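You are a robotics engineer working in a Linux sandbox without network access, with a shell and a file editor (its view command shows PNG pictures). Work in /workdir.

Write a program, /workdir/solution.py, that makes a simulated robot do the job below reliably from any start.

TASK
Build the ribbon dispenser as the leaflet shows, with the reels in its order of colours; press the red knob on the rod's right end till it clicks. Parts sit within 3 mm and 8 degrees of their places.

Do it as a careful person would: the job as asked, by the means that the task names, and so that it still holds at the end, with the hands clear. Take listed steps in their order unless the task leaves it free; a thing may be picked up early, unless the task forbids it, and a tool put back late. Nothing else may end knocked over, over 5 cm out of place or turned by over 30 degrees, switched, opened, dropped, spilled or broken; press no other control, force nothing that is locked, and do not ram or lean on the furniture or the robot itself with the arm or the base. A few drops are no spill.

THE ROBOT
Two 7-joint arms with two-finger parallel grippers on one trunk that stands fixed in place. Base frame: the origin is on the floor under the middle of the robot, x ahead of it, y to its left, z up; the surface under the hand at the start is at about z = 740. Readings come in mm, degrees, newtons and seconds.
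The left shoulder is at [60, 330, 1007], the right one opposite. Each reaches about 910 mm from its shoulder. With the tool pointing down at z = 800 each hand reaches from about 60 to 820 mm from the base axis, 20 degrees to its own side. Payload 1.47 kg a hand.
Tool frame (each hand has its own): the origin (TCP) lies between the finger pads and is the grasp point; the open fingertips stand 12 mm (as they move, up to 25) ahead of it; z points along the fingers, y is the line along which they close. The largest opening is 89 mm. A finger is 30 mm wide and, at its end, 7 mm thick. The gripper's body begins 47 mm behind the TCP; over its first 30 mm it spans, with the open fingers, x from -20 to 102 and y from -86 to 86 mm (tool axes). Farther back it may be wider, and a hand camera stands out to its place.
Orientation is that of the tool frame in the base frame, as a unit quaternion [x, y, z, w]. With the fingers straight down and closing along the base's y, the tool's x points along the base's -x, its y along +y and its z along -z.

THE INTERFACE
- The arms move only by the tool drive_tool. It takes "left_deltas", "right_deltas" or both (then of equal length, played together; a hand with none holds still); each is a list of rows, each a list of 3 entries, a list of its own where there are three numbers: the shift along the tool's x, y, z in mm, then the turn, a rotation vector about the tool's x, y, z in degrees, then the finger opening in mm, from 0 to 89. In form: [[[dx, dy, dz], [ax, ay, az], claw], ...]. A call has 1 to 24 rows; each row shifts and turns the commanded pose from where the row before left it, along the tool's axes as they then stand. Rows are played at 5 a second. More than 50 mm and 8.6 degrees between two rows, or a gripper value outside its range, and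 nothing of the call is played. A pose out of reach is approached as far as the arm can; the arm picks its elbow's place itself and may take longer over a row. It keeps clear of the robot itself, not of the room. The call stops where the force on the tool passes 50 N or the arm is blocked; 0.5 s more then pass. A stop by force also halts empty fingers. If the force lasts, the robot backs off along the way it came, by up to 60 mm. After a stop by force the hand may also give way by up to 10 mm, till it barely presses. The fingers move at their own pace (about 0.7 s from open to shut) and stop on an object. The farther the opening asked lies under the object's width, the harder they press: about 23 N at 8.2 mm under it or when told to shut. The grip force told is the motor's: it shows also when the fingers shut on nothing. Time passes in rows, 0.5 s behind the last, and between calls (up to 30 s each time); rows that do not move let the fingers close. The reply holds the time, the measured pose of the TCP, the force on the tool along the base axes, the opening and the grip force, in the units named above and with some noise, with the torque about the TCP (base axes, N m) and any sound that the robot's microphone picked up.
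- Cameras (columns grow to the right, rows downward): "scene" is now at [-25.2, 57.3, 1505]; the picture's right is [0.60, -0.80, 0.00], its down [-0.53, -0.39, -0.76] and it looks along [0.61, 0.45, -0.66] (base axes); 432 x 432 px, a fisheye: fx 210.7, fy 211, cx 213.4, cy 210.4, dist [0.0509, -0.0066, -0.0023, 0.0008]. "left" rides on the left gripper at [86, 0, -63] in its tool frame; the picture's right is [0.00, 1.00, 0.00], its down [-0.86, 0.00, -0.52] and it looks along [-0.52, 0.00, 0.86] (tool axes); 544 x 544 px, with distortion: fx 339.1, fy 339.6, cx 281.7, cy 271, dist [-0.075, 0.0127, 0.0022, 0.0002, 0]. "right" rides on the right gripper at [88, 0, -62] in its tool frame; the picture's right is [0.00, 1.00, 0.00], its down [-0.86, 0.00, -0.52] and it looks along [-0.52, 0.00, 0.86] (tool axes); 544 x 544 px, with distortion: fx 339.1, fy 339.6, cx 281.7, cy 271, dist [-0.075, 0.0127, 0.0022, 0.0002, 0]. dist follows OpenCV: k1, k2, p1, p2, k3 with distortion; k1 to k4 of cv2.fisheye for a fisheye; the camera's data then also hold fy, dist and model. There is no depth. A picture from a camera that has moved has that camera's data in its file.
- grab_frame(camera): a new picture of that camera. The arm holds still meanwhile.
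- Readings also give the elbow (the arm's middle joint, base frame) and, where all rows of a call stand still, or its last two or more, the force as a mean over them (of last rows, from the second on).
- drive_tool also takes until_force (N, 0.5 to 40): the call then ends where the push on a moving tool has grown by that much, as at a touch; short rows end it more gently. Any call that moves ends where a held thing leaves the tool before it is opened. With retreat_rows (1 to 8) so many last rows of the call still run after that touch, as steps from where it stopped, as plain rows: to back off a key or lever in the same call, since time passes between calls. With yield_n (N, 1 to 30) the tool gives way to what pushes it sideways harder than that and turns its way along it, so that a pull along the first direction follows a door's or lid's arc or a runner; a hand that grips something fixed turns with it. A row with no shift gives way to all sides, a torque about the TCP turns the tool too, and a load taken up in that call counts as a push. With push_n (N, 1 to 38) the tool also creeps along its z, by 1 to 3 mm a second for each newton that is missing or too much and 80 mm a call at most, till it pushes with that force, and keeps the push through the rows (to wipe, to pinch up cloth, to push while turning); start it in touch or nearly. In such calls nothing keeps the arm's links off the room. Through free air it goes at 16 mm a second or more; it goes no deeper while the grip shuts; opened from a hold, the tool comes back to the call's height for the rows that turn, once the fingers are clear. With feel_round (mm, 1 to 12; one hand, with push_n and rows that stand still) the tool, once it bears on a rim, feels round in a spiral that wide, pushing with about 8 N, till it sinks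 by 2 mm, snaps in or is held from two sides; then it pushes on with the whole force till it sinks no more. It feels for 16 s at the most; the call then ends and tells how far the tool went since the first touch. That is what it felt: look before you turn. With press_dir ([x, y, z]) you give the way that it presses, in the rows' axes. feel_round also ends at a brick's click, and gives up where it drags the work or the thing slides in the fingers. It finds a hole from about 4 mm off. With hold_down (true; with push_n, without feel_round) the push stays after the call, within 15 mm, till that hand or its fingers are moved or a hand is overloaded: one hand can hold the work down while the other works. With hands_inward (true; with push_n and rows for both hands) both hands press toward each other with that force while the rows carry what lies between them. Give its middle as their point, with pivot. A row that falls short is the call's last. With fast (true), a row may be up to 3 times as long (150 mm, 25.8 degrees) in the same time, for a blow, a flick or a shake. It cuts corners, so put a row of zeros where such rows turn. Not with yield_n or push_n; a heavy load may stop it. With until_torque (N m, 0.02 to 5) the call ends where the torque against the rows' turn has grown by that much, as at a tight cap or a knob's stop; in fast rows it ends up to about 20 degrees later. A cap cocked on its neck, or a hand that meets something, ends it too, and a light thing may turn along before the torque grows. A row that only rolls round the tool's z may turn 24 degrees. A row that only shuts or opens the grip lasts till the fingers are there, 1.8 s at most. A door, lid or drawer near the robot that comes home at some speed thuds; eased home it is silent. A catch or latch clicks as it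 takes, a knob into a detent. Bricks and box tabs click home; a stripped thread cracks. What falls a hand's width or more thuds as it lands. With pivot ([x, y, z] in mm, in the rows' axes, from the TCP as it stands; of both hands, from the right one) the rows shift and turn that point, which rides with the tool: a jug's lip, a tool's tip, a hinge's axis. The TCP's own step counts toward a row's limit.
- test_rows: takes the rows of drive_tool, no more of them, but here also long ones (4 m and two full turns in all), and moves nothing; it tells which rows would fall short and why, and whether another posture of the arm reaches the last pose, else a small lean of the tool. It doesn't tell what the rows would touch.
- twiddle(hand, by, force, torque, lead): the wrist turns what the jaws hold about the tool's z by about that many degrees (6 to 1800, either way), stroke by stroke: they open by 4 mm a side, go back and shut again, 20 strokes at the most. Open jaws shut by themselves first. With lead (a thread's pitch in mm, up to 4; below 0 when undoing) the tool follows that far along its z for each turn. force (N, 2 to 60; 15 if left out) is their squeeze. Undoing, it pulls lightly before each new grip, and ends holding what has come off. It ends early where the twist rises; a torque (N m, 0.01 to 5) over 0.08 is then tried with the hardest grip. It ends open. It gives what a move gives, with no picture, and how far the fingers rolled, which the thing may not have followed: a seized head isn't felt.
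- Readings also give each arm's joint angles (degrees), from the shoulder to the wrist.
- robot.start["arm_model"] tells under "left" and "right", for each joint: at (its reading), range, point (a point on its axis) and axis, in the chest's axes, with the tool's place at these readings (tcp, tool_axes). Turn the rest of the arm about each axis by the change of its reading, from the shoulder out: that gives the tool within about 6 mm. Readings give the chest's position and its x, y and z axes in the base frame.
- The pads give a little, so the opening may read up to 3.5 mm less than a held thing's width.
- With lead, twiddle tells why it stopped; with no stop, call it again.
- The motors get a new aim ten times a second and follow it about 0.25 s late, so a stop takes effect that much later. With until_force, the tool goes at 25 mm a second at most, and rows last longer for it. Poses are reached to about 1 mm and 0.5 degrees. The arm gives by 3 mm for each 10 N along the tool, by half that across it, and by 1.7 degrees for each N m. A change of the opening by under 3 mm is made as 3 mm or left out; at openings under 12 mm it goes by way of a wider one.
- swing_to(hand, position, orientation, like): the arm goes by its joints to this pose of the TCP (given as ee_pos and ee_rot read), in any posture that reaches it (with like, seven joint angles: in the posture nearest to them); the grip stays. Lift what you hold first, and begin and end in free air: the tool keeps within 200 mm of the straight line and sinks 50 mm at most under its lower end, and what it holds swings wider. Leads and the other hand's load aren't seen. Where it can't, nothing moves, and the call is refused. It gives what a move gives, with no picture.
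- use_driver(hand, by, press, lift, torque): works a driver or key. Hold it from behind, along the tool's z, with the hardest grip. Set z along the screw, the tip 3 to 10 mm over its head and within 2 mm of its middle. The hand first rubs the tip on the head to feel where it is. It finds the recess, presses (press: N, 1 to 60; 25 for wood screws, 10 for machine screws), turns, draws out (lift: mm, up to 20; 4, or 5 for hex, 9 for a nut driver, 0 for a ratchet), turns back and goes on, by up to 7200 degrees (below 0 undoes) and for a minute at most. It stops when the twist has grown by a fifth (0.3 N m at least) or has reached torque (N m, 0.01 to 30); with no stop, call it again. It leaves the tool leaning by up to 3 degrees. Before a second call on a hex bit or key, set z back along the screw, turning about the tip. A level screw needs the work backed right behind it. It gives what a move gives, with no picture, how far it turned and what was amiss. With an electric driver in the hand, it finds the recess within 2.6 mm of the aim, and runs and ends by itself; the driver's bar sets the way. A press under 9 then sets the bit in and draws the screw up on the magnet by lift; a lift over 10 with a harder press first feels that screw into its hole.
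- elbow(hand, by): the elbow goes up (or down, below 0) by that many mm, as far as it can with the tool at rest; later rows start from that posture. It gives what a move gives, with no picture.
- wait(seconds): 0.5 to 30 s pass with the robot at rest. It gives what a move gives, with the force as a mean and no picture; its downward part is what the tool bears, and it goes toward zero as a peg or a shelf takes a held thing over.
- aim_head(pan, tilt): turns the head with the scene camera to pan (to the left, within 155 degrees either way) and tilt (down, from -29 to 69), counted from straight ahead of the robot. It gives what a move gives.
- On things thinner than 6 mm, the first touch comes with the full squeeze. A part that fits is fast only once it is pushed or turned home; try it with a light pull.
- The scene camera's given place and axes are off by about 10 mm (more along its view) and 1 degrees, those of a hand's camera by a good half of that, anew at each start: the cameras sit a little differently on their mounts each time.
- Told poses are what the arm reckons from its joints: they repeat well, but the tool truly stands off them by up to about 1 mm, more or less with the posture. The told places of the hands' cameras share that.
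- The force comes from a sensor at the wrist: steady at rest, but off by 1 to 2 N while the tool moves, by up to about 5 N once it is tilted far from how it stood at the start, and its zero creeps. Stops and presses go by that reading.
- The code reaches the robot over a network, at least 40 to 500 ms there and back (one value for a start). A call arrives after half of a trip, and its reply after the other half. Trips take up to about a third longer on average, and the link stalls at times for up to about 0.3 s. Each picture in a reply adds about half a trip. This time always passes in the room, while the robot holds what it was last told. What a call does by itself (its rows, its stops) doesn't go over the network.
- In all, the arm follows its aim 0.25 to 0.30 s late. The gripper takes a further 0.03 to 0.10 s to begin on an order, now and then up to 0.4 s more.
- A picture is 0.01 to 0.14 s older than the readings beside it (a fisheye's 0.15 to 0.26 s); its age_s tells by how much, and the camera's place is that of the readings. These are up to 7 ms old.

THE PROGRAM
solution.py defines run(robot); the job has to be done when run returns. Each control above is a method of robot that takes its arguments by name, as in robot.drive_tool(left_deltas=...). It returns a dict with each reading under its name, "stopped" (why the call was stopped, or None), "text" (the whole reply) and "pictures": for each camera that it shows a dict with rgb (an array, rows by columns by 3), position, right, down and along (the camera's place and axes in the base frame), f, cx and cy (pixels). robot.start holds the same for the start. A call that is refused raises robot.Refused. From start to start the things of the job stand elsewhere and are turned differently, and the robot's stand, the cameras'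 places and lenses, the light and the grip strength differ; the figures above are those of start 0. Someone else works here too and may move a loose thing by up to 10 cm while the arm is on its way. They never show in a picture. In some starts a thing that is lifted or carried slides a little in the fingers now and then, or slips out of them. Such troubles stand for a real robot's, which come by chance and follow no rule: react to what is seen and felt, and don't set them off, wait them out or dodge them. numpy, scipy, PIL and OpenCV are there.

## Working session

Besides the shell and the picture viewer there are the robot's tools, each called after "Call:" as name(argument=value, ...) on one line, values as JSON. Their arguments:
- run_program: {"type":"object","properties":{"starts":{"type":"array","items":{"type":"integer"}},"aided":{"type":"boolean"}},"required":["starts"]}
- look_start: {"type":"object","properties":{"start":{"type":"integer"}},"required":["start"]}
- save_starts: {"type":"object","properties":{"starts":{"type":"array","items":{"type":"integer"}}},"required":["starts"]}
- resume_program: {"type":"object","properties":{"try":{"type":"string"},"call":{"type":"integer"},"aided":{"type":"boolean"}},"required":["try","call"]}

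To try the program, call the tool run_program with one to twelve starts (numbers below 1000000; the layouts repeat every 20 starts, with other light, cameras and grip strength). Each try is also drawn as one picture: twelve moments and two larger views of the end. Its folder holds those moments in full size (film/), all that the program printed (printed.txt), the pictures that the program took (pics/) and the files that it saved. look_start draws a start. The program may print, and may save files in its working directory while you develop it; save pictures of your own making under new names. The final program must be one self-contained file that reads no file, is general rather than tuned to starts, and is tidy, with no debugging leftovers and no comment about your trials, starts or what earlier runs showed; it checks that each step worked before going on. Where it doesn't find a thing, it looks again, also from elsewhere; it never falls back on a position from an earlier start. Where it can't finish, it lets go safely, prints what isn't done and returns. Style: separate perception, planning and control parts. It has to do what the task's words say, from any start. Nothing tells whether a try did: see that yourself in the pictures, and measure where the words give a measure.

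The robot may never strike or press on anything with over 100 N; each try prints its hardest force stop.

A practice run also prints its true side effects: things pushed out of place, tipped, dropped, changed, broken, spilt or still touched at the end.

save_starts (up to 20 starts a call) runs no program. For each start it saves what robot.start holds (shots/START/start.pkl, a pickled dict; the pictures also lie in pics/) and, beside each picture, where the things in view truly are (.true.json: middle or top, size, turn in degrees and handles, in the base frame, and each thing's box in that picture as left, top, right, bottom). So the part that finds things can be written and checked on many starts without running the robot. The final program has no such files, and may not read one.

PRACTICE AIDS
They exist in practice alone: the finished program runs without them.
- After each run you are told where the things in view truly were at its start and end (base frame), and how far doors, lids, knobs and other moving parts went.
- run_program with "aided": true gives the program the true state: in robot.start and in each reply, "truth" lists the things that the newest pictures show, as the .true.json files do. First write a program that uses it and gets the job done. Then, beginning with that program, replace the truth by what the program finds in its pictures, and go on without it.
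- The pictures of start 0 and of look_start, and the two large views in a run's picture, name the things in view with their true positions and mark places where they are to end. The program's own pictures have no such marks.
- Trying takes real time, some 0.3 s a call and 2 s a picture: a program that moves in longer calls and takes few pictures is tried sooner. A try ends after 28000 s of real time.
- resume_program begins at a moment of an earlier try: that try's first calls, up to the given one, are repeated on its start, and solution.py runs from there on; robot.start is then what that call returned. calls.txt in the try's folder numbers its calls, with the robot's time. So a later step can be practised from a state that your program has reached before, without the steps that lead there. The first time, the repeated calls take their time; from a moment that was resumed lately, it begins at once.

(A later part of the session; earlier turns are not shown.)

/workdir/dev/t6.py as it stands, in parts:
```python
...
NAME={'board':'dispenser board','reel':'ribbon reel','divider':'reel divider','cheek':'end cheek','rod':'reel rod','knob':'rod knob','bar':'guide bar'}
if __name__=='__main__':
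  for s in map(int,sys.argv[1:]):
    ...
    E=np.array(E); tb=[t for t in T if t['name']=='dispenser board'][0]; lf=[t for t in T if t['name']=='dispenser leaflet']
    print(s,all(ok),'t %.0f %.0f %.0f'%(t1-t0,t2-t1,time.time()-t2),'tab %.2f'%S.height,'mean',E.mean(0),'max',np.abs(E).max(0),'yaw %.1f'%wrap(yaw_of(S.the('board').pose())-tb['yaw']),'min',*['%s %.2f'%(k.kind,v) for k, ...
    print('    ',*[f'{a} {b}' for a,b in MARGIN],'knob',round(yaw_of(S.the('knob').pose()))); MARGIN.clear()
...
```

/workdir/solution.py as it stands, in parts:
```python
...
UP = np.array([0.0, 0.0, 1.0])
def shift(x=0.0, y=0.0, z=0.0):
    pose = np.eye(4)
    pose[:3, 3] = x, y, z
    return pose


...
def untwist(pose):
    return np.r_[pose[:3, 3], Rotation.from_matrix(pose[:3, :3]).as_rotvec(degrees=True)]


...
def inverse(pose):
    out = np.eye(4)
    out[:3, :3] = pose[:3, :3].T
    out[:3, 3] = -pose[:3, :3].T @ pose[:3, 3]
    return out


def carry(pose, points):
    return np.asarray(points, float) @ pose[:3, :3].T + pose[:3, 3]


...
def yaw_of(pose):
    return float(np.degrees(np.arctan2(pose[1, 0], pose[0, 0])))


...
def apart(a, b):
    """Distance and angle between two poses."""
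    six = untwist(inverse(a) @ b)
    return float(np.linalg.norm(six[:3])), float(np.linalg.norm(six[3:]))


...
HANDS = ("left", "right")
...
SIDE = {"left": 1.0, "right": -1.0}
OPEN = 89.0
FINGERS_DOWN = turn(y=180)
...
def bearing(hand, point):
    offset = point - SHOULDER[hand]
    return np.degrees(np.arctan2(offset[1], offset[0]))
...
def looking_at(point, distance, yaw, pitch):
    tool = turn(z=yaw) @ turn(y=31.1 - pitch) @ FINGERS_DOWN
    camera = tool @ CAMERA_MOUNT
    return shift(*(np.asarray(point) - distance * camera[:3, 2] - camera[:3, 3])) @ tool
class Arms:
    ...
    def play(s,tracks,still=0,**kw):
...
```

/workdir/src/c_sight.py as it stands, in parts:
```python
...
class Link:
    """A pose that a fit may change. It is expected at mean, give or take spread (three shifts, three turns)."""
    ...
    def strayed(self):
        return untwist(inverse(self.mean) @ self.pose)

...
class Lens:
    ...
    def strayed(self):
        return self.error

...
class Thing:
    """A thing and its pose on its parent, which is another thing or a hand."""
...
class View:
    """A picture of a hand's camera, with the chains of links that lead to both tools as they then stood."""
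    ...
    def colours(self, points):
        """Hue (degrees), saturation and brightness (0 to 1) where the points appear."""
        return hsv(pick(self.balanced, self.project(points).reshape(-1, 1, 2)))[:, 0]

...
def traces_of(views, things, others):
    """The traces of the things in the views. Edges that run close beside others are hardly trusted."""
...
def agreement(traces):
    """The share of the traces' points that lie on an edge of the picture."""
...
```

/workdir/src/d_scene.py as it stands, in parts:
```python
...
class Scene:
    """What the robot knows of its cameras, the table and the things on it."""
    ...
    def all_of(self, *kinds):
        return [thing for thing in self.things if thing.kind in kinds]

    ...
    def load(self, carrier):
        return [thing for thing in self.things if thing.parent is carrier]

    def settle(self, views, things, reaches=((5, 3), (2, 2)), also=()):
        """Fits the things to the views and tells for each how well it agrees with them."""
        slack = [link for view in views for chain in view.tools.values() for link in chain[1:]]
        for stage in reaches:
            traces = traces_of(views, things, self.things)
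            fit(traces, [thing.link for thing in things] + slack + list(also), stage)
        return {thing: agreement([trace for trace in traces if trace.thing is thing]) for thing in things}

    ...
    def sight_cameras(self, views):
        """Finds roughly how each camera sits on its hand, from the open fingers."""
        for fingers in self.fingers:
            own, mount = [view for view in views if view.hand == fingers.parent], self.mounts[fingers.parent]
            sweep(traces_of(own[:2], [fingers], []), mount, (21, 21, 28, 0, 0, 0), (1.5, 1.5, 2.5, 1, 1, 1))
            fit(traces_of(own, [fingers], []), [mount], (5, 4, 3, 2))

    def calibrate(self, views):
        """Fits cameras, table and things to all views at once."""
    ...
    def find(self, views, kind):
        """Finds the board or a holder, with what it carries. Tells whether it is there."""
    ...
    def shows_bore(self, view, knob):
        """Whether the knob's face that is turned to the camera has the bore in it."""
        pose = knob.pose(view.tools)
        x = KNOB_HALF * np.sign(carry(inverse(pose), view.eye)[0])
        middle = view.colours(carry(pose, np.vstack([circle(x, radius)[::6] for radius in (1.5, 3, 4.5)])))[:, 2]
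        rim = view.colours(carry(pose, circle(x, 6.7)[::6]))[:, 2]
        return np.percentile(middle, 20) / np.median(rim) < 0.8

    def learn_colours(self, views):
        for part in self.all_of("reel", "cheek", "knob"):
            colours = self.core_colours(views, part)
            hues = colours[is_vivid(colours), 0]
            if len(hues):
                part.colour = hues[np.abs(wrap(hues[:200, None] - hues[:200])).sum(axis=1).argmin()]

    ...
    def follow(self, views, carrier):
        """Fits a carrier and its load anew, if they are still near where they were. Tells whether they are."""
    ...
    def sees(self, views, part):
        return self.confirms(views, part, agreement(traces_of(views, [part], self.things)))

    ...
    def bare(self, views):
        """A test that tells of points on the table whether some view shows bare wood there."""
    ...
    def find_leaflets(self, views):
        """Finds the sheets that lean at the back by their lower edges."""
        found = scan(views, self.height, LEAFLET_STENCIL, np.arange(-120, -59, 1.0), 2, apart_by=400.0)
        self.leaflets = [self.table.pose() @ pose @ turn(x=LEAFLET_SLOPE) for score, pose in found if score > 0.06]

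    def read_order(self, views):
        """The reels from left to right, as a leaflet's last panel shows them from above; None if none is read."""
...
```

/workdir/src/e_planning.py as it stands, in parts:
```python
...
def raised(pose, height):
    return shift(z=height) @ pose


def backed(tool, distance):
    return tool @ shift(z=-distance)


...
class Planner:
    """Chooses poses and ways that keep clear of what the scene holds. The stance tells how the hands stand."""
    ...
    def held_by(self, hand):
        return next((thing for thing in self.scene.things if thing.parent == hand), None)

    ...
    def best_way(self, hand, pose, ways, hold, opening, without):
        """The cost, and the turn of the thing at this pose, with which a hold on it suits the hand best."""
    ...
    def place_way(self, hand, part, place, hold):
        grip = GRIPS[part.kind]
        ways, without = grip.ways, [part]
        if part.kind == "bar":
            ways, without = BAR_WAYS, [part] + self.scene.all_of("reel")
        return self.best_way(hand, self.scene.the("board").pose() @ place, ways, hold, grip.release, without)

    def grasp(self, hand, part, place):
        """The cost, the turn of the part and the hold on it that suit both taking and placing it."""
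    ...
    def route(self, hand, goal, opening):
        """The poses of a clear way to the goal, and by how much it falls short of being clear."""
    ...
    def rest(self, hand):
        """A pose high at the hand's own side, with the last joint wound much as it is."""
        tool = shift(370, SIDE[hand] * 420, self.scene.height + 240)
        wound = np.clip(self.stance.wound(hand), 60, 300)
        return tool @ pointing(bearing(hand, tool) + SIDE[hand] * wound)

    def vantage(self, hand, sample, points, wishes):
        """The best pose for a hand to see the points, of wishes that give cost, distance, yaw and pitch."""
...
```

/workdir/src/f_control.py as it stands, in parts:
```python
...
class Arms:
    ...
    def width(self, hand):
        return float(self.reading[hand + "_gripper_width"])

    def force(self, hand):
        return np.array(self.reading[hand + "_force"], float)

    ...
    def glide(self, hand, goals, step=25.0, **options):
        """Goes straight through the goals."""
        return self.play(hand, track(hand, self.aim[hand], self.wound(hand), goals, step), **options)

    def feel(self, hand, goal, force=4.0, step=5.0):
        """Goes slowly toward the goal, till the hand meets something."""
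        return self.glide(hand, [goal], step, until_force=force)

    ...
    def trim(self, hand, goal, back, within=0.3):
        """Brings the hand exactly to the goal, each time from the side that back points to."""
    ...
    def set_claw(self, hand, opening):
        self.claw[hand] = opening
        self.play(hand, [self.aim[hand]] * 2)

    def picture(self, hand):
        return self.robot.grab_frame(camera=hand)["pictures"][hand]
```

View /workdir/pics/a.png

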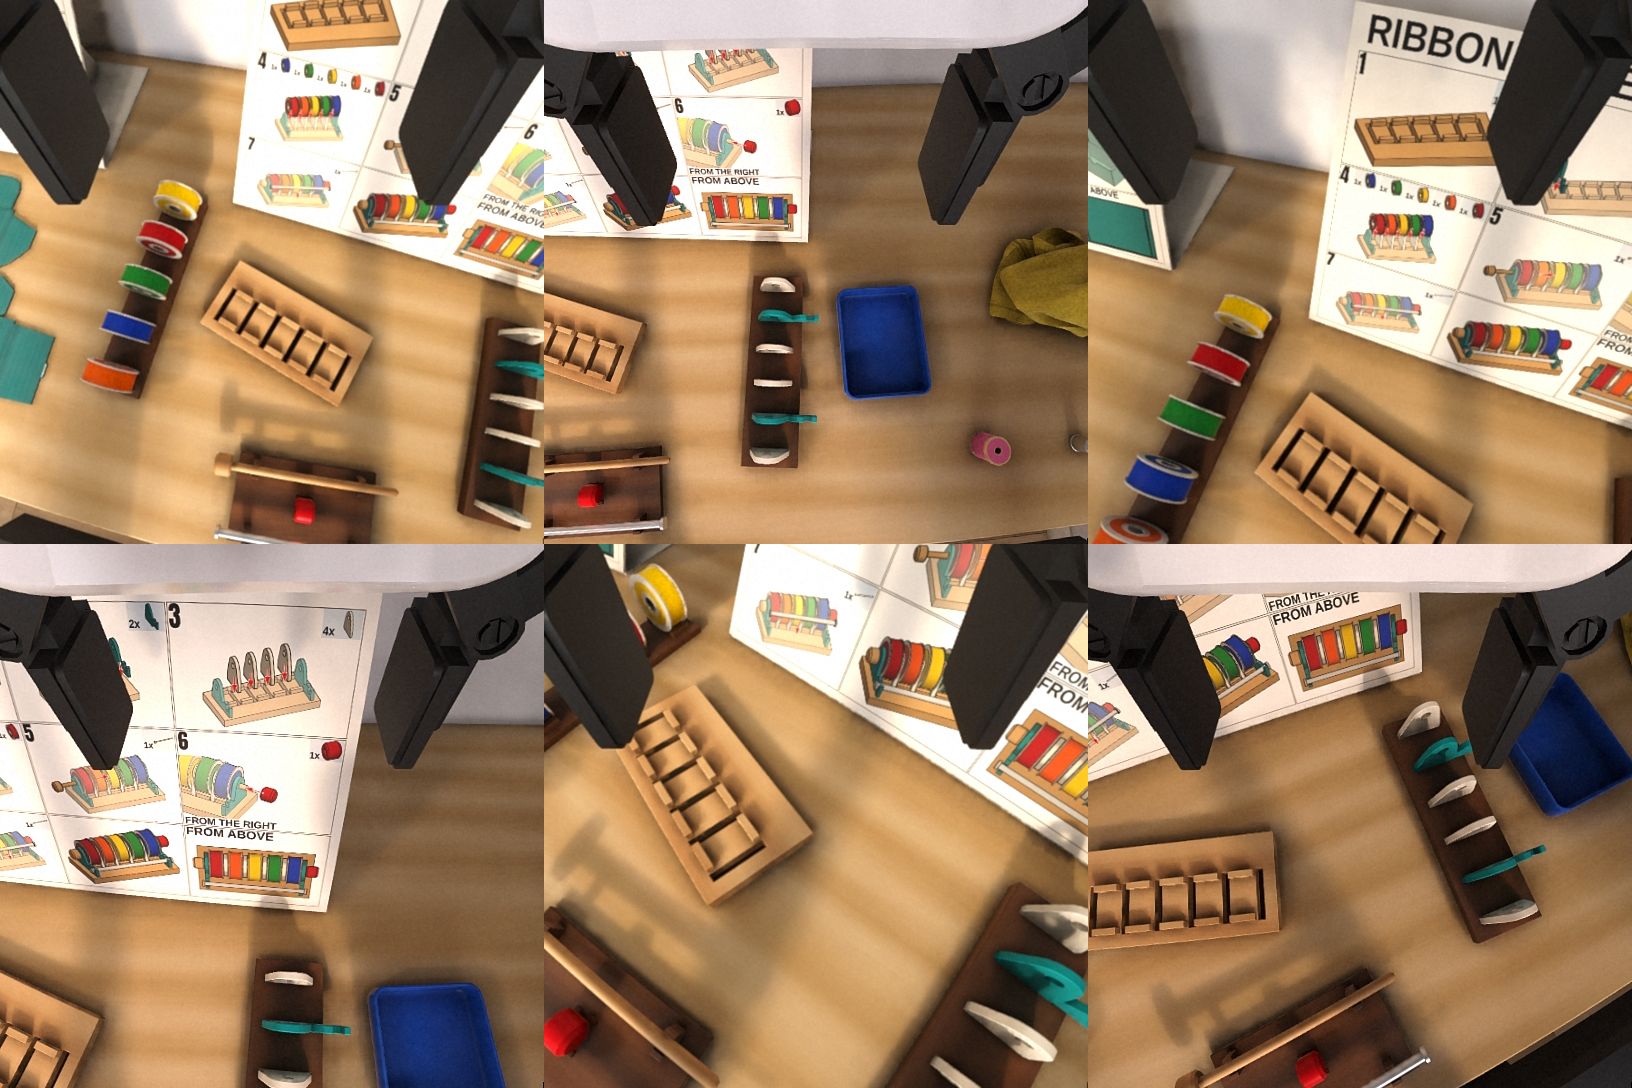

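```bash
cd /workdir && ls runs/006_start1/pics | head -8 && cat runs/006_start1/pics/$(ls runs/006_start1/pics | grep json | sed -n 5p) | head -c 900; echo; python3 - <<'E'
import pickle
d=pickle.load(open('/workdir/data/s0/l0.pkl','rb'))
print({k:v for k,v in d['reply'].items() if k not in('truth',)})
for t in d['truth'][:30]: print(t)
E
df -h /workdir | tail -1
```

```text
000_left.json
000_left.png
000_right.json
000_right.png
000_scene.json
000_scene.png
005_right.json
005_right.png
{"position": [402.3, -55.0, 859.3], "right": [0.9944, 0.1058, 0.0006], "down": [0.0903, -0.8516, 0.5162], "along": [0.0551, -0.5133, -0.8565], "f": 339.1, "cx": 281.7, "cy": 271.0, "fy": 339.6, "dist": [-0.075, 0.0127, 0.0022, 0.0002, 0], "model": "radial", "age_s": 0.08}
{'stopped': None, 'text': "t: 10.8\nleft_ee_pos: [461.3, 217.7, 1079.0]\nleft_ee_rot: [-0.105, 0.987, -0.011, -0.121]\nleft_force: [-0.3, 0.2, -0.2]\nleft_mean force: [-0.34, 0.08, -0.15]\nleft_moment: [-0.04, -0.02, 0.02]\nleft_gripper_width: 88.7\nleft_finger_force: 0.0\nleft_joint angles: [63.5, -1.7, -50.3, 98.2, 4.5, 95.6, -154.5]\nleft_elbow: [107.0, 326.0, 1301.0]\nright_ee_pos: [459.8, -117.2, 1078.8]\nright_ee_rot: [0.027, 0.992, 0.003, -0.122]\nright_force: [0.0, -0.3, -0.1]\nright_mean force: [0.02, -0.25, -0.04]\nright_moment: [0.04, -0.01, 0.0]\nright_gripper_width: 88.7\nright_finger_force: 0.0\nright_joint angles: [28.8, 5.9, -4.7, 90.1, 6.9, 96.5, -152.8]\nright_elbow: [133.8, -294.1, 1292.8]\nleft joints allow a turn about the tool's z of: [20.0, -330.0]\nright joints allow a turn about the tool's z of: [330.0, -20.0]\nchest position: [0.1, -0.2, 1007.0]\nchest axes: [[1.0, 0.0, 0.0], [0.0, 1.0, 0.0], [0.0, 0.0, 1.0]]\nhead pan, tilt: [36.7, 40.9]", 't': 10.8, 'left_ee_pos': [461.3, 217.7, 1079.0], 'left_ee_rot':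 [-0.105, 0.987, -0.011, -0.121], 'left_force': [-0.3, 0.2, -0.2], 'left_mean force': [-0.34, 0.08, -0.15], 'left_moment': [-0.04, -0.02, 0.02], 'left_gripper_width': 88.7, 'left_finger_force': 0.0, 'left_joint angles': [63.5, -1.7, -50.3, 98.2, 4.5, 95.6, -154.5], 'left_elbow': [107.0, 326.0, 1301.0], 'right_ee_pos': [459.8, -117.2, 1078.8], 'right_ee_rot': [0.027, 0.992, 0.003, -0.122], 'right_force': [0.0, -0.3, -0.1], 'right_mean force': [0.02, -0.25, -0.04], 'right_moment': [0.04, -0.01, 0.0], 'right_gripper_width': 88.7, 'right_finger_force': 0.0, 'right_joint angles': [28.8, 5.9, -4.7, 90.1, 6.9, 96.5, -152.8], 'right_elbow': [133.8, -294.1, 1292.8], "left joints allow a turn about the tool's z of": [20.0, -330.0], "right joints allow a turn about the tool's z of": [330.0, -20.0], 'chest position': [0.1, -0.2, 1007.0], 'chest axes': [[1.0, 0.0, 0.0], [0.0, 1.0, 0.0], [0.0, 0.0, 1.0]], 'head pan, tilt': [36.7, 40.9]}
{'name': 'dispenser board', 'centre': [458.0, 187.0, 750.0], 'size': [184.0, 90.0, 21.0], 'yaw': 71.0, 'tilt': 0, 'foot_top_z': [740.0, 761.0]}
{'name': 'end cheek', 'centre': [352.0, -89.0, 771.0], 'size': [6.0, 74.0, 54.0], 'yaw': -5.0, 'tilt': 0, 'foot_top_z': [744.0, 798.0]}
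{'name': 'reel divider', 'centre': [316.0, -70.0, 771.0], 'size': [6.0, 44.0, 54.0], 'yaw': -5.0, 'tilt': 0, 'foot_top_z': [744.0, 798.0]}
{'name': 'reel divider', 'centre': [392.0, -77.0, 771.0], 'size': [6.0, 44.0, 54.0], 'yaw': -5.0, 'tilt': 0, 'foot_top_z': [744.0, 798.0]}
{'name': 'reel divider', 'centre': [429.0, -80.0, 771.0], 'size': [6.0, 44.0, 54.0], 'yaw': -5.0, 'tilt': 0, 'foot_top_z': [744.0, 798.0]}
{'name': 'reel divider', 'centre': [505.0, -87.0, 771.0], 'size': [6.0, 44.0, 54.0], 'yaw': -5.0, 'tilt': 0, 'foot_top_z': [744.0, 798.0]}
{'name': 'end cheek', 'centre': [466.0, -98.0, 771.0], 'size': [6.0, 74.0, 54.0], 'yaw': -5.0, 'tilt': 0, 'foot_top_z': [744.0, 798.0]}
{'name': 'ribbon reel', 'centre': [527.0, 353.0, 778.0], 'size': [56.0, 56.0, 22.0], 'yaw': -3.0, 'tilt': 90, 'foot_top_z': [750.0, 806.0]}
{'name': 'ribbon reel', 'centre': [365.0, 363.0, 778.0], 'size': [56.0, 56.0, 22.0], 'yaw': 177.0, 'tilt': 90, 'foot_top_z': [750.0, 806.0]}
{'name': 'ribbon reel', 'centre': [581.0, 350.0, 778.0], 'size': [56.0, 56.0, 22.0], 'yaw': 176.0, 'tilt': 90, 'foot_top_z': [750.0, 806.0]}
{'name': 'ribbon reel', 'centre': [473.0, 357.0, 778.0], 'size': [56.0, 56.0, 22.0], 'yaw': 176.0, 'tilt': 90, 'foot_top_z': [750.0, 806.0]}
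{'name': 'ribbon reel', 'centre': [419.0, 360.0, 778.0], 'size': [56.0, 56.0, 22.0], 'yaw': 176.0, 'tilt': 90, 'foot_top_z': [750.0, 806.0]}
{'name': 'reel rod', 'centre': [309.0, 136.0, 764.0], 'size': [22.0, 21.0, 193.0], 'yaw': -177.0, 'tilt': 90, 'foot_top_z': [751.0, 777.0]}
{'name': 'guide bar', 'centre': [245.0, 130.0, 764.0], 'size': [13.0, 13.0, 173.0], 'yaw': -177.0, 'tilt': 90, 'foot_top_z': [756.0, 772.0]}
{'name': 'rod knob', 'centre': [277.0, 132.0, 759.0], 'size': [22.0, 22.0, 19.0], 'yaw': -177.0, 'tilt': 90, 'foot_top_z': [747.0, 771.0]}
{'name': 'upright holder', 'centre': [411.0, -79.0, 747.0], 'size': [224.0, 64.0, 14.0], 'yaw': -5.0, 'tilt': 0, 'foot_top_z': [740.0, 754.0]}
/dev/vda        252G  1.9G   80G   3% /
```

```bash
cd /workdir && cat > src/g_job.py <<'E'


# ---------------------------------------------------------------------------
# The job
# ---------------------------------------------------------------------------

ATTEMPTS = 5
HOVER = 70.0                                    # how far back a hand stops to look before it grips
TOOL_SLACK = (0.4, 0.4, 0.4, 0.1, 0.1, 0.1)     # how far a tool may stand off its reading
SURVEY = [("left", (520, 230), 440, 12, 17), ("right", (520, -120), 440, -3, 17),
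          ("left", (680, 260), 440, 15, 30), ("right", (680, -60), 400, 0, 30),
          ("left", (600, 520), 440, 25, 25), ("right", (450, -260), 300, -70, 15),
          ("left", (450, 330), 330, 60, 15), ("right", (450, 20), 320, -25, 15),
          ("right", (450, -200), 330, -40, 15), ("left", (480, 100), 280, 35, 25)]
ON_BOARD = {"reel": (1.5, 0.7, 0.5, 0, 2, 2), "divider": (0.5, 0.5, 0.5, 0.7, 2, 1), "cheek": (0.5, 0.5, 0.5, 0.7, 2, 1),
            "rod": (3, 0.7, 0.7, 0, 0.4, 0.4), "knob": (3, 0.7, 0.7, 0, 2, 2), "bar": (2, 0.7, 0.7, 0, 0.4, 0.4)}
# For each kind, from its place on the board: where it waits to be gauged, and the heights where it is lined up.
APPROACH = {"cheek": ((0, 0, 46), (20, 12.5)), "divider": ((0, 0, 46), (20, 12.5)), "reel": ((0, 0, 51), (45,)),
            "bar": ((0, -22, 45), (13,))}


class Trouble(Exception):
    """Something that the robot can't put right."""


class Job:
    def __init__(self, robot):
        self.arms, self.scene = Arms(robot), Scene()
        self.planner = Planner(self.scene, self.arms)
        self.tools, self.latest, self.order, self.hold = {}, {}, None, {}

    @property
    def board(self):
        return self.scene.the("board")

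    # Moving and looking

    def move(self, hand, goal, opening=None):
        """Takes a hand to the goal by a clear way; the other hand makes room if it has to."""
        opening = self.arms.claw[hand] if opening is None else opening
        for _ in range(3):
            poses, short = self.planner.route(hand, goal, opening)
            if short > 0:
                self.retire(OTHER[hand])
                poses, short = self.planner.route(hand, goal, opening)
            if not poses:
                break
            self.arms.claw[hand] = opening
            if not self.arms.play(hand, poses + poses[-1:]):
                return
            self.arms.glide(hand, [raised(self.arms.aim[hand], 30)])
        raise Trouble(f"the {hand} hand can't get to where it is needed")

    def retire(self, hand):
        self.arms.play(hand, self.planner.route(hand, self.planner.rest(hand), self.arms.claw[hand])[0])

    def look(self, *hands):
        for hand in HANDS:
            if hand not in self.tools or sum(apart(self.tools[hand][0].pose, self.arms.pose(hand))) > 0.4:
                self.tools[hand] = [Link(self.arms.pose(hand)), Link(np.eye(4), TOOL_SLACK)]
        openings = {hand: self.arms.width(hand) for hand in HANDS}
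        for hand in hands:
            self.latest[hand] = View(self.arms.picture(hand), hand, self.scene.mounts[hand], self.scene.lenses[hand],
                                     dict(self.tools), openings)
        return [self.latest[hand] for hand in hands]

    def watch(self, hand, points, yaw, pitch, distance=260):
        """Looks at the points from about this side; the yaw counts from the board's x axis."""
        yaw += yaw_of(self.board.pose())
        wishes = [(abs(a) / 15 + abs(b) / 10 + c / 30, distance + c, yaw + a, pitch + b)
                  for a in range(-45, 46, 15) for b in (-20, -10, 0, 8) for c in (0, 30, 60, 100)]
        self.move(hand, self.planner.vantage(hand, self.latest[hand], points, wishes), OPEN)
        return self.look(hand)

    def survey(self):
        """Finds the cameras' places, the things, and the order of the colours."""
        scene, views = self.scene, []
        for hand, spot, *where in SURVEY:
            self.move(hand, looking_at([*spot, scene.height], *where), OPEN)
            views += self.look(hand)
        scene.sight_cameras(views)
        for kind in ("board", *SEATS):
            if not scene.find(views, kind):
                raise Trouble(f"the {kind} is not to be seen")
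        scene.calibrate(views)
        scene.learn_colours(views)
        scene.find_leaflets(views)
        self.order = scene.read_order(views)
        if not self.order:
            raise Trouble("the leaflet can't be read")
        return views

    def search(self, carrier):
        """Looks over the table for the board or a holder that is no longer where it was."""
        spot = carrier.pose()[:3, 3]
        hand = min(HANDS, key=lambda hand: (self.planner.held_by(hand) is not None, -SIDE[hand] * spot[1]))
        self.retire(OTHER[hand])
        views = []
        for side in (0, 70, -70):
            toward = bearing(hand, shift(*spot)) + SIDE[hand] * 25
            self.move(hand, looking_at(spot + [0, side, 0], 380, toward, 18), OPEN)
            views += self.look(hand)
            if self.scene.find(views, carrier.kind) and self.scene.follow(views, carrier):
                return
        raise Trouble(f"the {carrier.kind} is not to be seen")

    # Taking and putting

    def take(self, hand, part, choose):
        """Grips a thing and lifts it. choose gives the turn of the thing and the hold on it."""
        arms, scene, grip = self.arms, self.scene, GRIPS[part.kind]
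        carrier = part if part is self.board else part.parent
        for _ in range(ATTEMPTS):
            way, hold = choose()
            planned = part.pose() @ way @ hold
            self.move(hand, backed(planned, HOVER), OPEN)
            views = self.look(hand)
            if not (scene.follow(views, carrier) and scene.sees(views, part)):
                self.search(carrier)
                continue
            if part.kind == "knob" and scene.shows_bore(views[0], part):
                part.put(carrier, part.link.pose @ HALF_TURN, part.link.spread)
                continue
            tool = part.pose() @ way @ hold
            if sum(apart(tool, planned)) > 12:
                continue
            arms.claw[hand] = grip.opening
            arms.glide(hand, [backed(tool, HOVER), backed(tool, HOVER - 10)])
            arms.feel(hand, tool, force=5, step=10)
            if apart(arms.pose(hand), tool)[0] < 3:
                arms.set_claw(hand, 0)
                if self.grips(hand, part):
                    part.put(hand, inverse(hold), grip.play)
                    self.hold[hand] = hold
                    arms.glide(hand, [raised(arms.aim[hand], 25)], step=8)
                    if self.grips(hand, part):
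                        return
                    raise Trouble(f"the {part.kind} slipped")
                arms.set_claw(hand, grip.opening)
            arms.glide(hand, [backed(arms.aim[hand], 50)])
        raise Trouble(f"the {part.kind} can't be gripped")

    def grips(self, hand, part):
        return -4 < self.arms.width(hand) - GRIPS[part.kind].width < 2.5

    def let_go(self, hand, part, parent, pose, spread):
        self.arms.set_claw(hand, GRIPS[part.kind].release)
        part.put(parent, pose, spread)
        self.arms.glide(hand, [backed(self.arms.aim[hand], 50)], step=12)

    def gauge(self, hand, part, views):
        """Measures board and held part in the views. Returns what turns a wished pose of the part on the board into the
        tool's pose, or None if the board had to be sought."""
        if not self.grips(hand, part):
            raise Trouble(f"the {part.kind} slipped")
        if not self.scene.follow(views, self.board):
            self.search(self.board)
            return None
        if not self.scene.gauge(views, part):
            raise Trouble(f"the {part.kind} is not seen between the fingers")
        self.scene.settle(views, [self.board, part] + self.scene.load(self.board), ((2, 2),))
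        tools = views[0].tools
        tail = inverse(part.pose(tools)) @ tools[hand][0].pose
        return lambda pose: self.board.pose() @ pose @ tail

    def set_board(self, views):
        """Turns the board's front to the robot, at a site that leaves room for both hands."""
        board, grip, planner = self.board, GRIPS["board"], self.planner
        site = planner.site(self.scene.bare(views))
        if sum(apart(site, board.pose())) < 1:
            return

        def cost(hand, hold):
            return sum(planner.best_way(hand, pose, grip.ways, hold, grip.opening, [board])[0]
                       for pose in (board.pose(), site))

        hand, hold = min(((hand, hold) for hand in HANDS for _, hold in grip.holds), key=lambda option: cost(*option))
        self.take(hand, board, lambda: (np.eye(4), hold))
        self.move(hand, raised(site, 20) @ hold)
        self.arms.feel(hand, raised(site, -4) @ hold, force=4, step=4)
        self.let_go(hand, board, self.scene.table, inverse(self.scene.table.pose()) @ site, ON_TABLE)
        self.move(hand, backed(site @ hold, HOVER + 30), OPEN)
        if not self.scene.follow(self.look(hand), board):
            self.search(board)

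    def fetch(self, hand, part, place):
        self.take(hand, part, lambda: self.planner.grasp(hand, part, place)[1:])
        return place @ self.planner.place_way(hand, part, place, self.hold[hand])[1]

    def lower_in(self, hand, part, place):
        """Takes a part and lowers it into its place on the board."""
        arms, other = self.arms, OTHER[hand]
        waiting, gates = APPROACH[part.kind]
        place = self.fetch(hand, part, place)
        for _ in range(ATTEMPTS):
            hover = self.board.pose() @ shift(*waiting) @ place
            self.move(hand, hover @ inverse(part.link.pose))
            points = np.vstack([carry(hover, part.shape.core[:60]), carry(self.board.pose() @ place, part.shape.core[:20])])
            tool_for = self.gauge(hand, part, self.watch(other, points, 90 - SIDE[other] * 70, 55) + self.look(hand))
            if tool_for is None or apart(tool_for(shift(*waiting) @ place), arms.aim[hand])[0] > 15:
                continue
            arms.glide(hand, [tool_for(shift(*waiting) @ place)])
            for gate in gates:
                if arms.feel(hand, tool_for(shift(z=gate) @ place), force=5):
                    break
                arms.trim(hand, tool_for(shift(z=gate) @ place), 3 * UP)
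            else:
                arms.feel(hand, raised(arms.aim[hand], -gate - 3), force=4, step=3)
            if arms.pose(hand)[2, 3] - tool_for(place)[2, 3] < 2:
                break
            arms.glide(hand, [raised(arms.aim[hand], 20)], step=10)
        else:
            raise Trouble(f"the {part.kind} does not go into its place")
        self.let_go(hand, part, self.board, place, ON_BOARD[part.kind])
        views = self.look(other)
        if not (self.scene.follow(views, self.board) and self.scene.sees(views, part)):
            raise Trouble(f"the {part.kind} is not seen in its place")

    # The steps of the leaflet

    def set_plates(self):
        for kind, slot in (("cheek", 5), ("cheek", 0), ("divider", 4), ("divider", 3), ("divider", 2), ("divider", 1)):
            spare = [part for part in self.scene.all_of(kind) if part.parent is not self.board]
            if not self.filled(SLOTS[slot]):
                self.lower_in("right", min(spare, key=lambda part: part.pose()[0, 3]), SLOTS[slot])

    def set_reels(self):
        for reel, bay in zip(self.order, BAYS):
            if reel.parent is not self.board:
                self.lower_in("left", reel, bay)

    def filled(self, place):
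        return any(apart(part.link.pose, place)[0] < 5 for part in self.scene.load(self.board))

    def build(self):
        self.set_board(self.survey())
        self.set_plates()
        self.set_reels()


def run(robot):
    job = Job(robot)
    try:
        job.build()
    except Trouble as trouble:
        print("Not done:", trouble)
E
cat > src/z_dev.py <<'E'


# ======================= development only =======================
import pickle, time, base64, zlib, traceback, os
np.set_printoptions(precision=2, suppress=True, linewidth=200)
DEV = dict(calls=0, log=[], job=None, snaps=[], truth=None, t0=time.time())
def log(*a):
    j = DEV['job']
    DEV['log'].append('[%d %.0f] ' % (DEV['calls'], j.arms.reading['t'] if j else 0) + ' '.join(str(x) for x in a))
def state_of(job):
    S = job.scene; L = lambda l: (l.pose, l.mean, l.spread)
    par = lambda t: t.parent if t.parent in HANDS else -1 if t.parent is S.table else S.things.index(t.parent)
    return dict(things=[(t.kind, par(t), L(t.link), t.colour) for t in S.things], mounts={h: L(S.mounts[h]) for h in HANDS},
                lenses={h: S.lenses[h].error for h in HANDS}, table=L(S.table.link), leaflets=S.leaflets,
                order=[S.things.index(r) for r in job.order] if job.order else None, aim=dict(job.arms.aim), claw=dict(job.arms.claw),
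                extra={k: copy.deepcopy(v) for k, v in vars(job).items() if k not in ('arms', 'scene', 'planner', 'tools', 'latest', 'order')},
                reading={k: v for k, v in job.arms.reading.items() if k not in ('pictures', 'truth', 'arm_model')})
def restore(job, st):
    S = job.scene
    def setl(l, v): l.pose, l.mean, l.spread = v
    S.things = [Thing(k, None, np.eye(4), (0,) * 6) for k, *_ in st['things']]
    for t, (k, p, l, c) in zip(S.things, st['things']):
        t.parent = p if p in HANDS else S.table if p == -1 else S.things[p]; setl(t.link, l); t.colour = c
    for h in HANDS: setl(S.mounts[h], st['mounts'][h]); S.lenses[h].error = st['lenses'][h]
    setl(S.table.link, st['table']); S.leaflets = st['leaflets']
    job.order = [S.things[i] for i in st['order']] if st['order'] else None
    job.arms.aim, job.arms.claw = dict(st['aim']), dict(st['claw'])
    vars(job).update(st['extra'])
class Rec:
    def __init__(s, robot): s.r = robot; s.start = robot.start; s.Refused = robot.Refused
    def __getattr__(s, name):
        def call(**kw):
            DEV['calls'] += 1
            out = getattr(s.r, name)(**kw)
            if out.get('truth'): DEV['truth'] = out['truth']
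            return out
        return call
def _wrap(cls, name, after=None, before=None):
    f = getattr(cls, name)
    def g(self, *a, **k):
        if before: before(self, *a, **k)
        out = f(self, *a, **k)
        if after: after(self, out, *a, **k)
        return out
    setattr(cls, name, g)
KNOWN = ('t:', 'left', 'right', 'chest', 'head pan')
def _played(A, out, hand, poses, **o):
    if not poses: return
    e = untwist(inverse(poses[-1]) @ A.pose(hand)); e[:3] = A.pose(hand)[:3, 3] - poses[-1][:3, 3]
    extra = [l for l in A.reading['text'].split('\n') if not l.startswith(KNOWN) and not l.startswith('stopped')]
    log(' ', hand[0], len(poses), o or '', 'p', A.pose(hand)[:3, 3].round(1), 'e', e.round(1), 'F', A.force(hand), 'w', A.width(hand), 'STOP ' + out[:70] if out else '', *extra)
_wrap(Arms, 'play', _played)
def _looked(job, out, *hands):
    n = DEV['calls'] - len(hands)
    for v in out: n += 1; v.n = n
    DEV['snaps'].append(dict(call=DEV['calls'], state=state_of(job), truth=DEV['truth'], views=[dict(n=v.n, hand=v.hand, pic={k: x for k, x in v.picture.items() if k != 'rgb'}, openings=v.openings, tools={h: [l.pose for l in c] for h, c in v.tools.items()}) for v in out]))
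_wrap(Job, 'look', _looked)
def _ns(views): return [v.n for v in views]
def _pp(p): return '%s yaw %.1f' % (p[:3, 3].round(1), yaw_of(p))
_wrap(Scene, 'follow', lambda S, out, views, c: log('follow', _ns(views), c.kind, out, _pp(c.pose()), 'moved', c.link.strayed()[[0, 1, 5]], 'agree %.2f' % agreement(traces_of(views, [c] + S.load(c), S.things)), 'slack', *[views[0].tools[v.hand][1].strayed() for v in views]))
_wrap(Scene, 'gauge', lambda S, out, views, p: log('gauge', _ns(views), p.kind, out, untwist(DEV['job'].hold[p.parent] @ p.link.pose), 'agree', *['%.2f' % agreement(traces_of([v], [p], S.things)) for v in views]))
_wrap(Scene, 'sees', lambda S, out, views, p: log('sees', _ns(views), p.kind, out, p.link.strayed(), 'agree %.2f' % agreement(traces_of(views, [p], S.things))))
_wrap(Scene, 'find', lambda S, out, views, k: log('find', k, out, _pp(S.the(k).pose()) if out else ''))
_wrap(Scene, 'shows_bore', lambda S, out, v, k: log('bore', v.n, out))
_wrap(Planner, 'site', lambda P, out, *a: log('site', _pp(out)))
_wrap(Planner, 'grasp', lambda P, out, h, p, pl: log('grasp', h, p.kind, 'cost %.1f' % out[0], 'way', untwist(out[1])[3:].round(), 'hold', untwist(out[2] @ inverse(FINGERS_DOWN))[3:].round()))
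_wrap(Planner, 'route', lambda P, out, h, *a: out[1] and log('route', h, 'short', out[1]))
def _step(name):
    def before(job, *a, **k):
        log('==', name, *[x.kind for x in a if isinstance(x, Thing)], 'real %.0f cpu %.0f' % (time.time() - DEV['t0'], time.process_time()))
        DEV.setdefault('marks', {})[DEV['calls']] = (name, state_of(job))
    if hasattr(Job, name): _wrap(Job, name, before=before)
for _n in ('set_board', 'lower_in', 'thread_rod', 'press_knob', 'search', 'inspect', 'recover'): _step(_n)
_init = Job.__init__
def _new(job, robot):
    _init(job, robot); DEV['job'] = job
    if RESUME:
        DEV['calls'], st = pickle.loads(zlib.decompress(base64.b64decode(RESUME)))
        restore(job, st); job.arms.reading = st['reading']
        for h in HANDS: job.latest[h] = View(dict(st['pics'][h], rgb=np.zeros((544, 544, 3), np.uint8)), h, job.scene.mounts[h], job.scene.lenses[h], {g: [Link()] for g in HANDS}, {})
        job.survey = lambda: None; job.set_board = lambda *a: None
Job.__init__ = _new
_run = run
def run(robot):
    try: _run(Rec(robot))
    except Exception: print(traceback.format_exc()[-900:])
    finally:
        log('end real %.0f cpu %.0f' % (time.time() - DEV['t0'], time.process_time()))
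        DEV.setdefault('marks', {})[DEV['calls']] = ('end', state_of(DEV['job']))
        open('log.txt', 'w').write('\n'.join(DEV['log']) + '\n')
        pickle.dump(dict(snaps=DEV['snaps'], marks=DEV['marks']), open('snaps.pkl', 'wb'))
        print(DEV['log'][-1])
E
cat > dev/build.py <<'E'
"""build.py [final] | [RUN CALL] [extra.py]"""
import sys,glob,pickle,zlib,base64
a=sys.argv[1:]
src=''.join(open(f).read() for f in sorted(glob.glob('/workdir/src/[a-y]_*.py')))
if a[:1]!=['final']:
    extra=open(a.pop()).read() if a and a[-1].endswith('.py') else ''
    res=None
    if a:
        d=pickle.load(open(glob.glob(f'/workdir/runs/{a[0]}*/snaps.pkl')[0],'rb')); st=d['marks'][int(a[1])][1]
        st['pics']={v['hand']:v['pic'] for s in d['snaps'] for v in s['views']}
        res=base64.b64encode(zlib.compress(pickle.dumps((int(a[1]),st)))).decode()
    src+='\nRESUME=%r\n'%res+open('/workdir/src/z_dev.py').read()+'\n'+extra
open('/workdir/solution.py','w').write(src)
compile(src,'s','exec')
E
cat > dev/t7.py <<'E'
# offline planning check with a kinematic fake robot
exec(open('/workdir/dev/t6.py').read().split("if __name__")[0])
class Fake:
    def __init__(s,r): s.start=r
for s in map(int,sys.argv[1:]):
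    f=f'data/scene{s}.pkl'
    S,views=survey(s); S.sight_cameras(views); ok=[S.find(views,k) for k in('board',*SEATS)]
    S.calibrate(views); S.learn_colours(views); S.find_leaflets(views); order=S.read_order(views)
    J=Job(Fake(pickle.load(open(f'data/s{s}/r3.pkl','rb'))['reply'])); J.scene=S; P=J.planner=Planner(S,J.arms)
    t0=time.time(); b=S.the('board'); here=b.pose(); site=P.site(S.bare(views)); t1=time.time()
    g=GRIPS['board']
    cs=[(round(sum(P.best_way(h,p,g.ways,hold,g.opening,[b])[0] for p in (here,site)),1),h[0]) for h in HANDS for _,hold in g.holds]
    b.link.pose=inverse(S.table.pose())@site
    out=[]
    for k,h,pl in (('cheek','right',SLOTS[0]),('cheek','right',SLOTS[5]),('divider','right',SLOTS[1]),('reel','left',BAYS[4]),('reel','left',BAYS[0]),('rod','left',ROD_PLACE),('knob','right',KNOB_PLACE),('bar','left',BAR_PLACE),('bar','right',BAR_PLACE)):
        out.append('%s %.1f'%(k[:3],max(P.grasp(h,p,pl)[0] for p in S.all_of(k))))
        if k=='rod': S.things.remove(S.the('rod'))
    print(s,here[:2,3].round(),round(yaw_of(here)),'->',site[:2,3].round(),round(yaw_of(site)),'t %.0f %.0f'%(t1-t0,time.time()-t1),min(cs),*out,flush=True)
E
export OMP_NUM_THREADS=1; (python3 dev/t7.py 0 1 2 3 4 5 6 7 8 9 > /tmp/a.txt 2>&1 & python3 dev/t7.py 10 11 12 13 14 15 16 17 18 19 > /tmp/b.txt 2>&1; wait); cat /tmp/a.txt /tmp/b.txt
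```

```text
0 [458. 187.] 71 -> [458. 167.] -82 t 4 6 (0.0, 'l') che 1.0 che 0.0 div 1.0 ree 0.0 ree 0.0 rod 0.0 kno 12.4 bar 9.7 bar 9.7
1 [542.  64.] -71 -> [542.  64.] -71 t 0 6 (0.0, 'l') che 0.0 che 0.0 div 0.0 ree 0.8 ree 0.8 rod 0.0 kno 5.3 bar 10.5 bar 10.5
2 [479.  -6.] 52 -> [479.  -6.] -90 t 5 6 (0.0, 'l') che 0.0 che 0.0 div 0.0 ree 0.8 ree 0.8 rod 2.2 kno 4.7 bar 10.0 bar 10.0
3 [533. 140.] -179 -> [503. 120.] -90 t 3 6 (0.0, 'l') che 1.0 che 0.0 div 0.5 ree 0.0 ree 0.0 rod 0.0 kno 19.4 bar 11.1 bar 11.1
4 [490. 156.] -28 -> [475. 136.] -90 t 4 5 (0.0, 'l') che 1.0 che 0.0 div 0.1 ree 0.0 ree 0.0 rod 0.0 kno 6.6 bar 9.8 bar 9.8
5 [496.  68.] 84 -> [496.  68.] -90 t 2 6 (0.0, 'l') che 0.0 che 0.0 div 0.0 ree 0.8 ree 0.8 rod 0.1 kno 6.1 bar 11.3 bar 11.3
6 [644.  23.] -74 -> [614.  23.] -82 t 3 6 (np.float64(0.0), 'l') che 1.0 che 0.0 div 1.0 ree 0.7 ree 0.0 rod 0.0 kno 5.2 bar 10.5 bar 10.5
7 [470. -11.] 60 -> [470. -11.] -90 t 2 6 (0.0, 'l') che 0.0 che 0.0 div 0.0 ree 0.0 ree 0.0 rod 0.0 kno 6.3 bar 10.3 bar 10.3
8 [538. -49.] -99 -> [538. -49.] -99 t 0 6 (0.0, 'l') che 0.0 che 0.0 div 0.0 ree 0.0 ree 0.0 rod 0.0 kno 6.6 bar 11.2 bar 11.2
9 [479.  35.] 161 -> [479.  15.] -90 t 3 6 (0.0, 'l') che 0.0 che 0.0 div 0.0 ree 0.0 ree 0.0 rod 5.6 kno 5.5 bar 10.5 bar 10.5
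10 [651. 121.] -95 -> [591. 101.] -66 t 3 6 (0.0, 'l') che 1.1 che 1.0 div 2.1 ree 0.0 ree 0.0 rod 0.0 kno 6.5 bar 10.4 bar 10.4
11 [ 587. -108.] 28 -> [542. -68.] -90 t 3 6 (0.0, 'r') che 0.0 che 0.0 div 0.0 ree 0.7 ree 0.0 rod 0.0 kno 5.1 bar 10.3 bar 10.3
12 [543.  75.] -79 -> [543.  75.] -79 t 0 6 (0.0, 'l') che 1.0 che 0.0 div 0.0 ree 0.0 ree 0.0 rod 0.0 kno 10.0 bar 10.4 bar 10.4
13 [503.  47.] -88 -> [503.  47.] -88 t 0 6 (0.0, 'l') che 0.0 che 0.0 div 0.0 ree 0.0 ree 0.0 rod 5.3 kno 5.5 bar 10.7 bar 10.7
14 [496. -43.] 178 -> [496. -43.] -90 t 4 6 (0.0, 'l') che 0.0 che 0.0 div 0.0 ree 0.0 ree 0.0 rod 14.8 kno 5.7 bar 10.8 bar 10.8
15 [622. 115.] -79 -> [622.  75.] -74 t 3 7 (0.0, 'l') che 2.1 che 1.0 div 1.2 ree 0.7 ree 0.7 rod 0.0 kno 8.5 bar 10.6 bar 10.6
16 [473. 139.] -76 -> [473. 139.] -76 t 0 6 (0.0, 'l') che 1.0 che 0.0 div 0.0 ree 0.0 ree 0.0 rod 0.0 kno 21.3 bar 9.4 bar 9.4
17 [639.  86.] -80 -> [609.  26.] -90 t 3 6 (0.0, 'l') che 1.0 che 0.0 div 1.0 ree 0.2 ree 0.0 rod 0.0 kno 34.8 bar 10.9 bar 10.9
18 [528.  -0.] -88 -> [528.  -0.] -88 t 0 6 (0.0, 'l') che 0.0 che 0.0 div 0.0 ree 0.0 ree 0.0 rod 0.0 kno 5.3 bar 10.5 bar 10.5
19 [581. 134.] -179 -> [536.  94.] -90 t 4 6 (0.0, 'l') che 1.0 che 0.0 div 1.0 ree 0.0 ree 0.0 rod 0.0 kno 5.3 bar 10.5 bar 10.5
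```

```bash
cd /workdir && python3 dev/build.py
```

```text
(no output)
```

Call:
run_program(starts=[0], aided=true)

```text
start 0: the program ran to its end; ended at 216 s after 133 calls; force stops 0; side effects: ribbon upright is still touched; picture: runs/009_start0/film.png
truly, at the start (base frame, mm): dispenser board middle [458.0, 187.0, 750.0], turned 71.0 degrees; end cheek middle [352.0, -89.0, 771.0], turned -5.0 degrees; reel divider middle [316.0, -70.0, 771.0], turned -5.0 degrees; reel divider middle [392.0, -77.0, 771.0], turned -5.0 degrees; reel divider middle [429.0, -80.0, 771.0], turned -5.0 degrees; reel divider middle [505.0, -87.0, 771.0], turned -5.0 degrees; end cheek middle [466.0, -98.0, 771.0], turned -5.0 degrees; ribbon reel middle [527.0, 353.0, 778.0], turned -3.0 degrees; ribbon reel middle [365.0, 363.0, 778.0], turned 177.0 degrees; ribbon reel middle [581.0, 350.0, 778.0], turned 176.0 degrees; ribbon reel middle [473.0, 357.0, 778.0], turned 176.0 degrees; ribbon reel middle [419.0, 360.0, 778.0], turned 176.0 degrees; reel rod middle [309.0, 136.0, 764.0], turned -177.0 degrees; guide bar middle [245.0, 130.0, 764.0], turned -177.0 degrees; rod knob middle [277.0, 132.0, 759.0], turned -177.0 degrees; teal mailer front wall middle [273.0, 655.0, 741.0], turned to 0.0 degrees (shut 90.0, open 0.0)
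truly, at the end (base frame, mm): dispenser board middle [458.0, 165.0, 750.0], turned -82.0 degrees; end cheek middle [465.0, 89.0, 771.0], turned -82.0 degrees; reel divider middle [477.0, 125.0, 837.0], turned -82.0 degrees; reel divider middle [488.0, 47.0, 825.0], turned -82.0 degrees; reel divider middle [493.0, 10.0, 820.0], turned -82.0 degrees; reel divider middle [503.0, -64.0, 809.0], turned -82.0 degrees; end cheek middle [443.0, 241.0, 771.0], turned -82.0 degrees; ribbon reel middle [365.0, 363.0, 778.0], turned 177.0 degrees; ribbon reel middle [473.0, 357.0, 778.0], turned 176.0 degrees; ribbon reel middle [419.0, 360.0, 778.0], turned 176.0 degrees; reel rod middle [309.0, 136.0, 764.0], turned -177.0 degrees; guide bar middle [245.0, 130.0, 764.0], turned -177.0 degrees; rod knob middle [277.0, 132.0, 759.0], turned -177.0 degrees; upright holder middle [490.0, 33.0, 799.0], turned -82.0 degrees; dispenser leaflet middle [686.0, 71.0, 873.0], turned -95.0 degrees; reel holder middle [473.0, 357.0, 747.0], turned -4.0 degrees
truly, parts that move: teal mailer front wall turns from 90 (shut) to 0 (open) degrees: 0 at the start, 0 to 0 on the way, 0 at the end; teal mailer right inner wall turns from 90 (shut) to 0 (open) degrees: -0 at the start, -0 to -0 on the way, -0 at the end
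Not done: the divider does not go into its place
[133 216] end real 294 cpu 31
```

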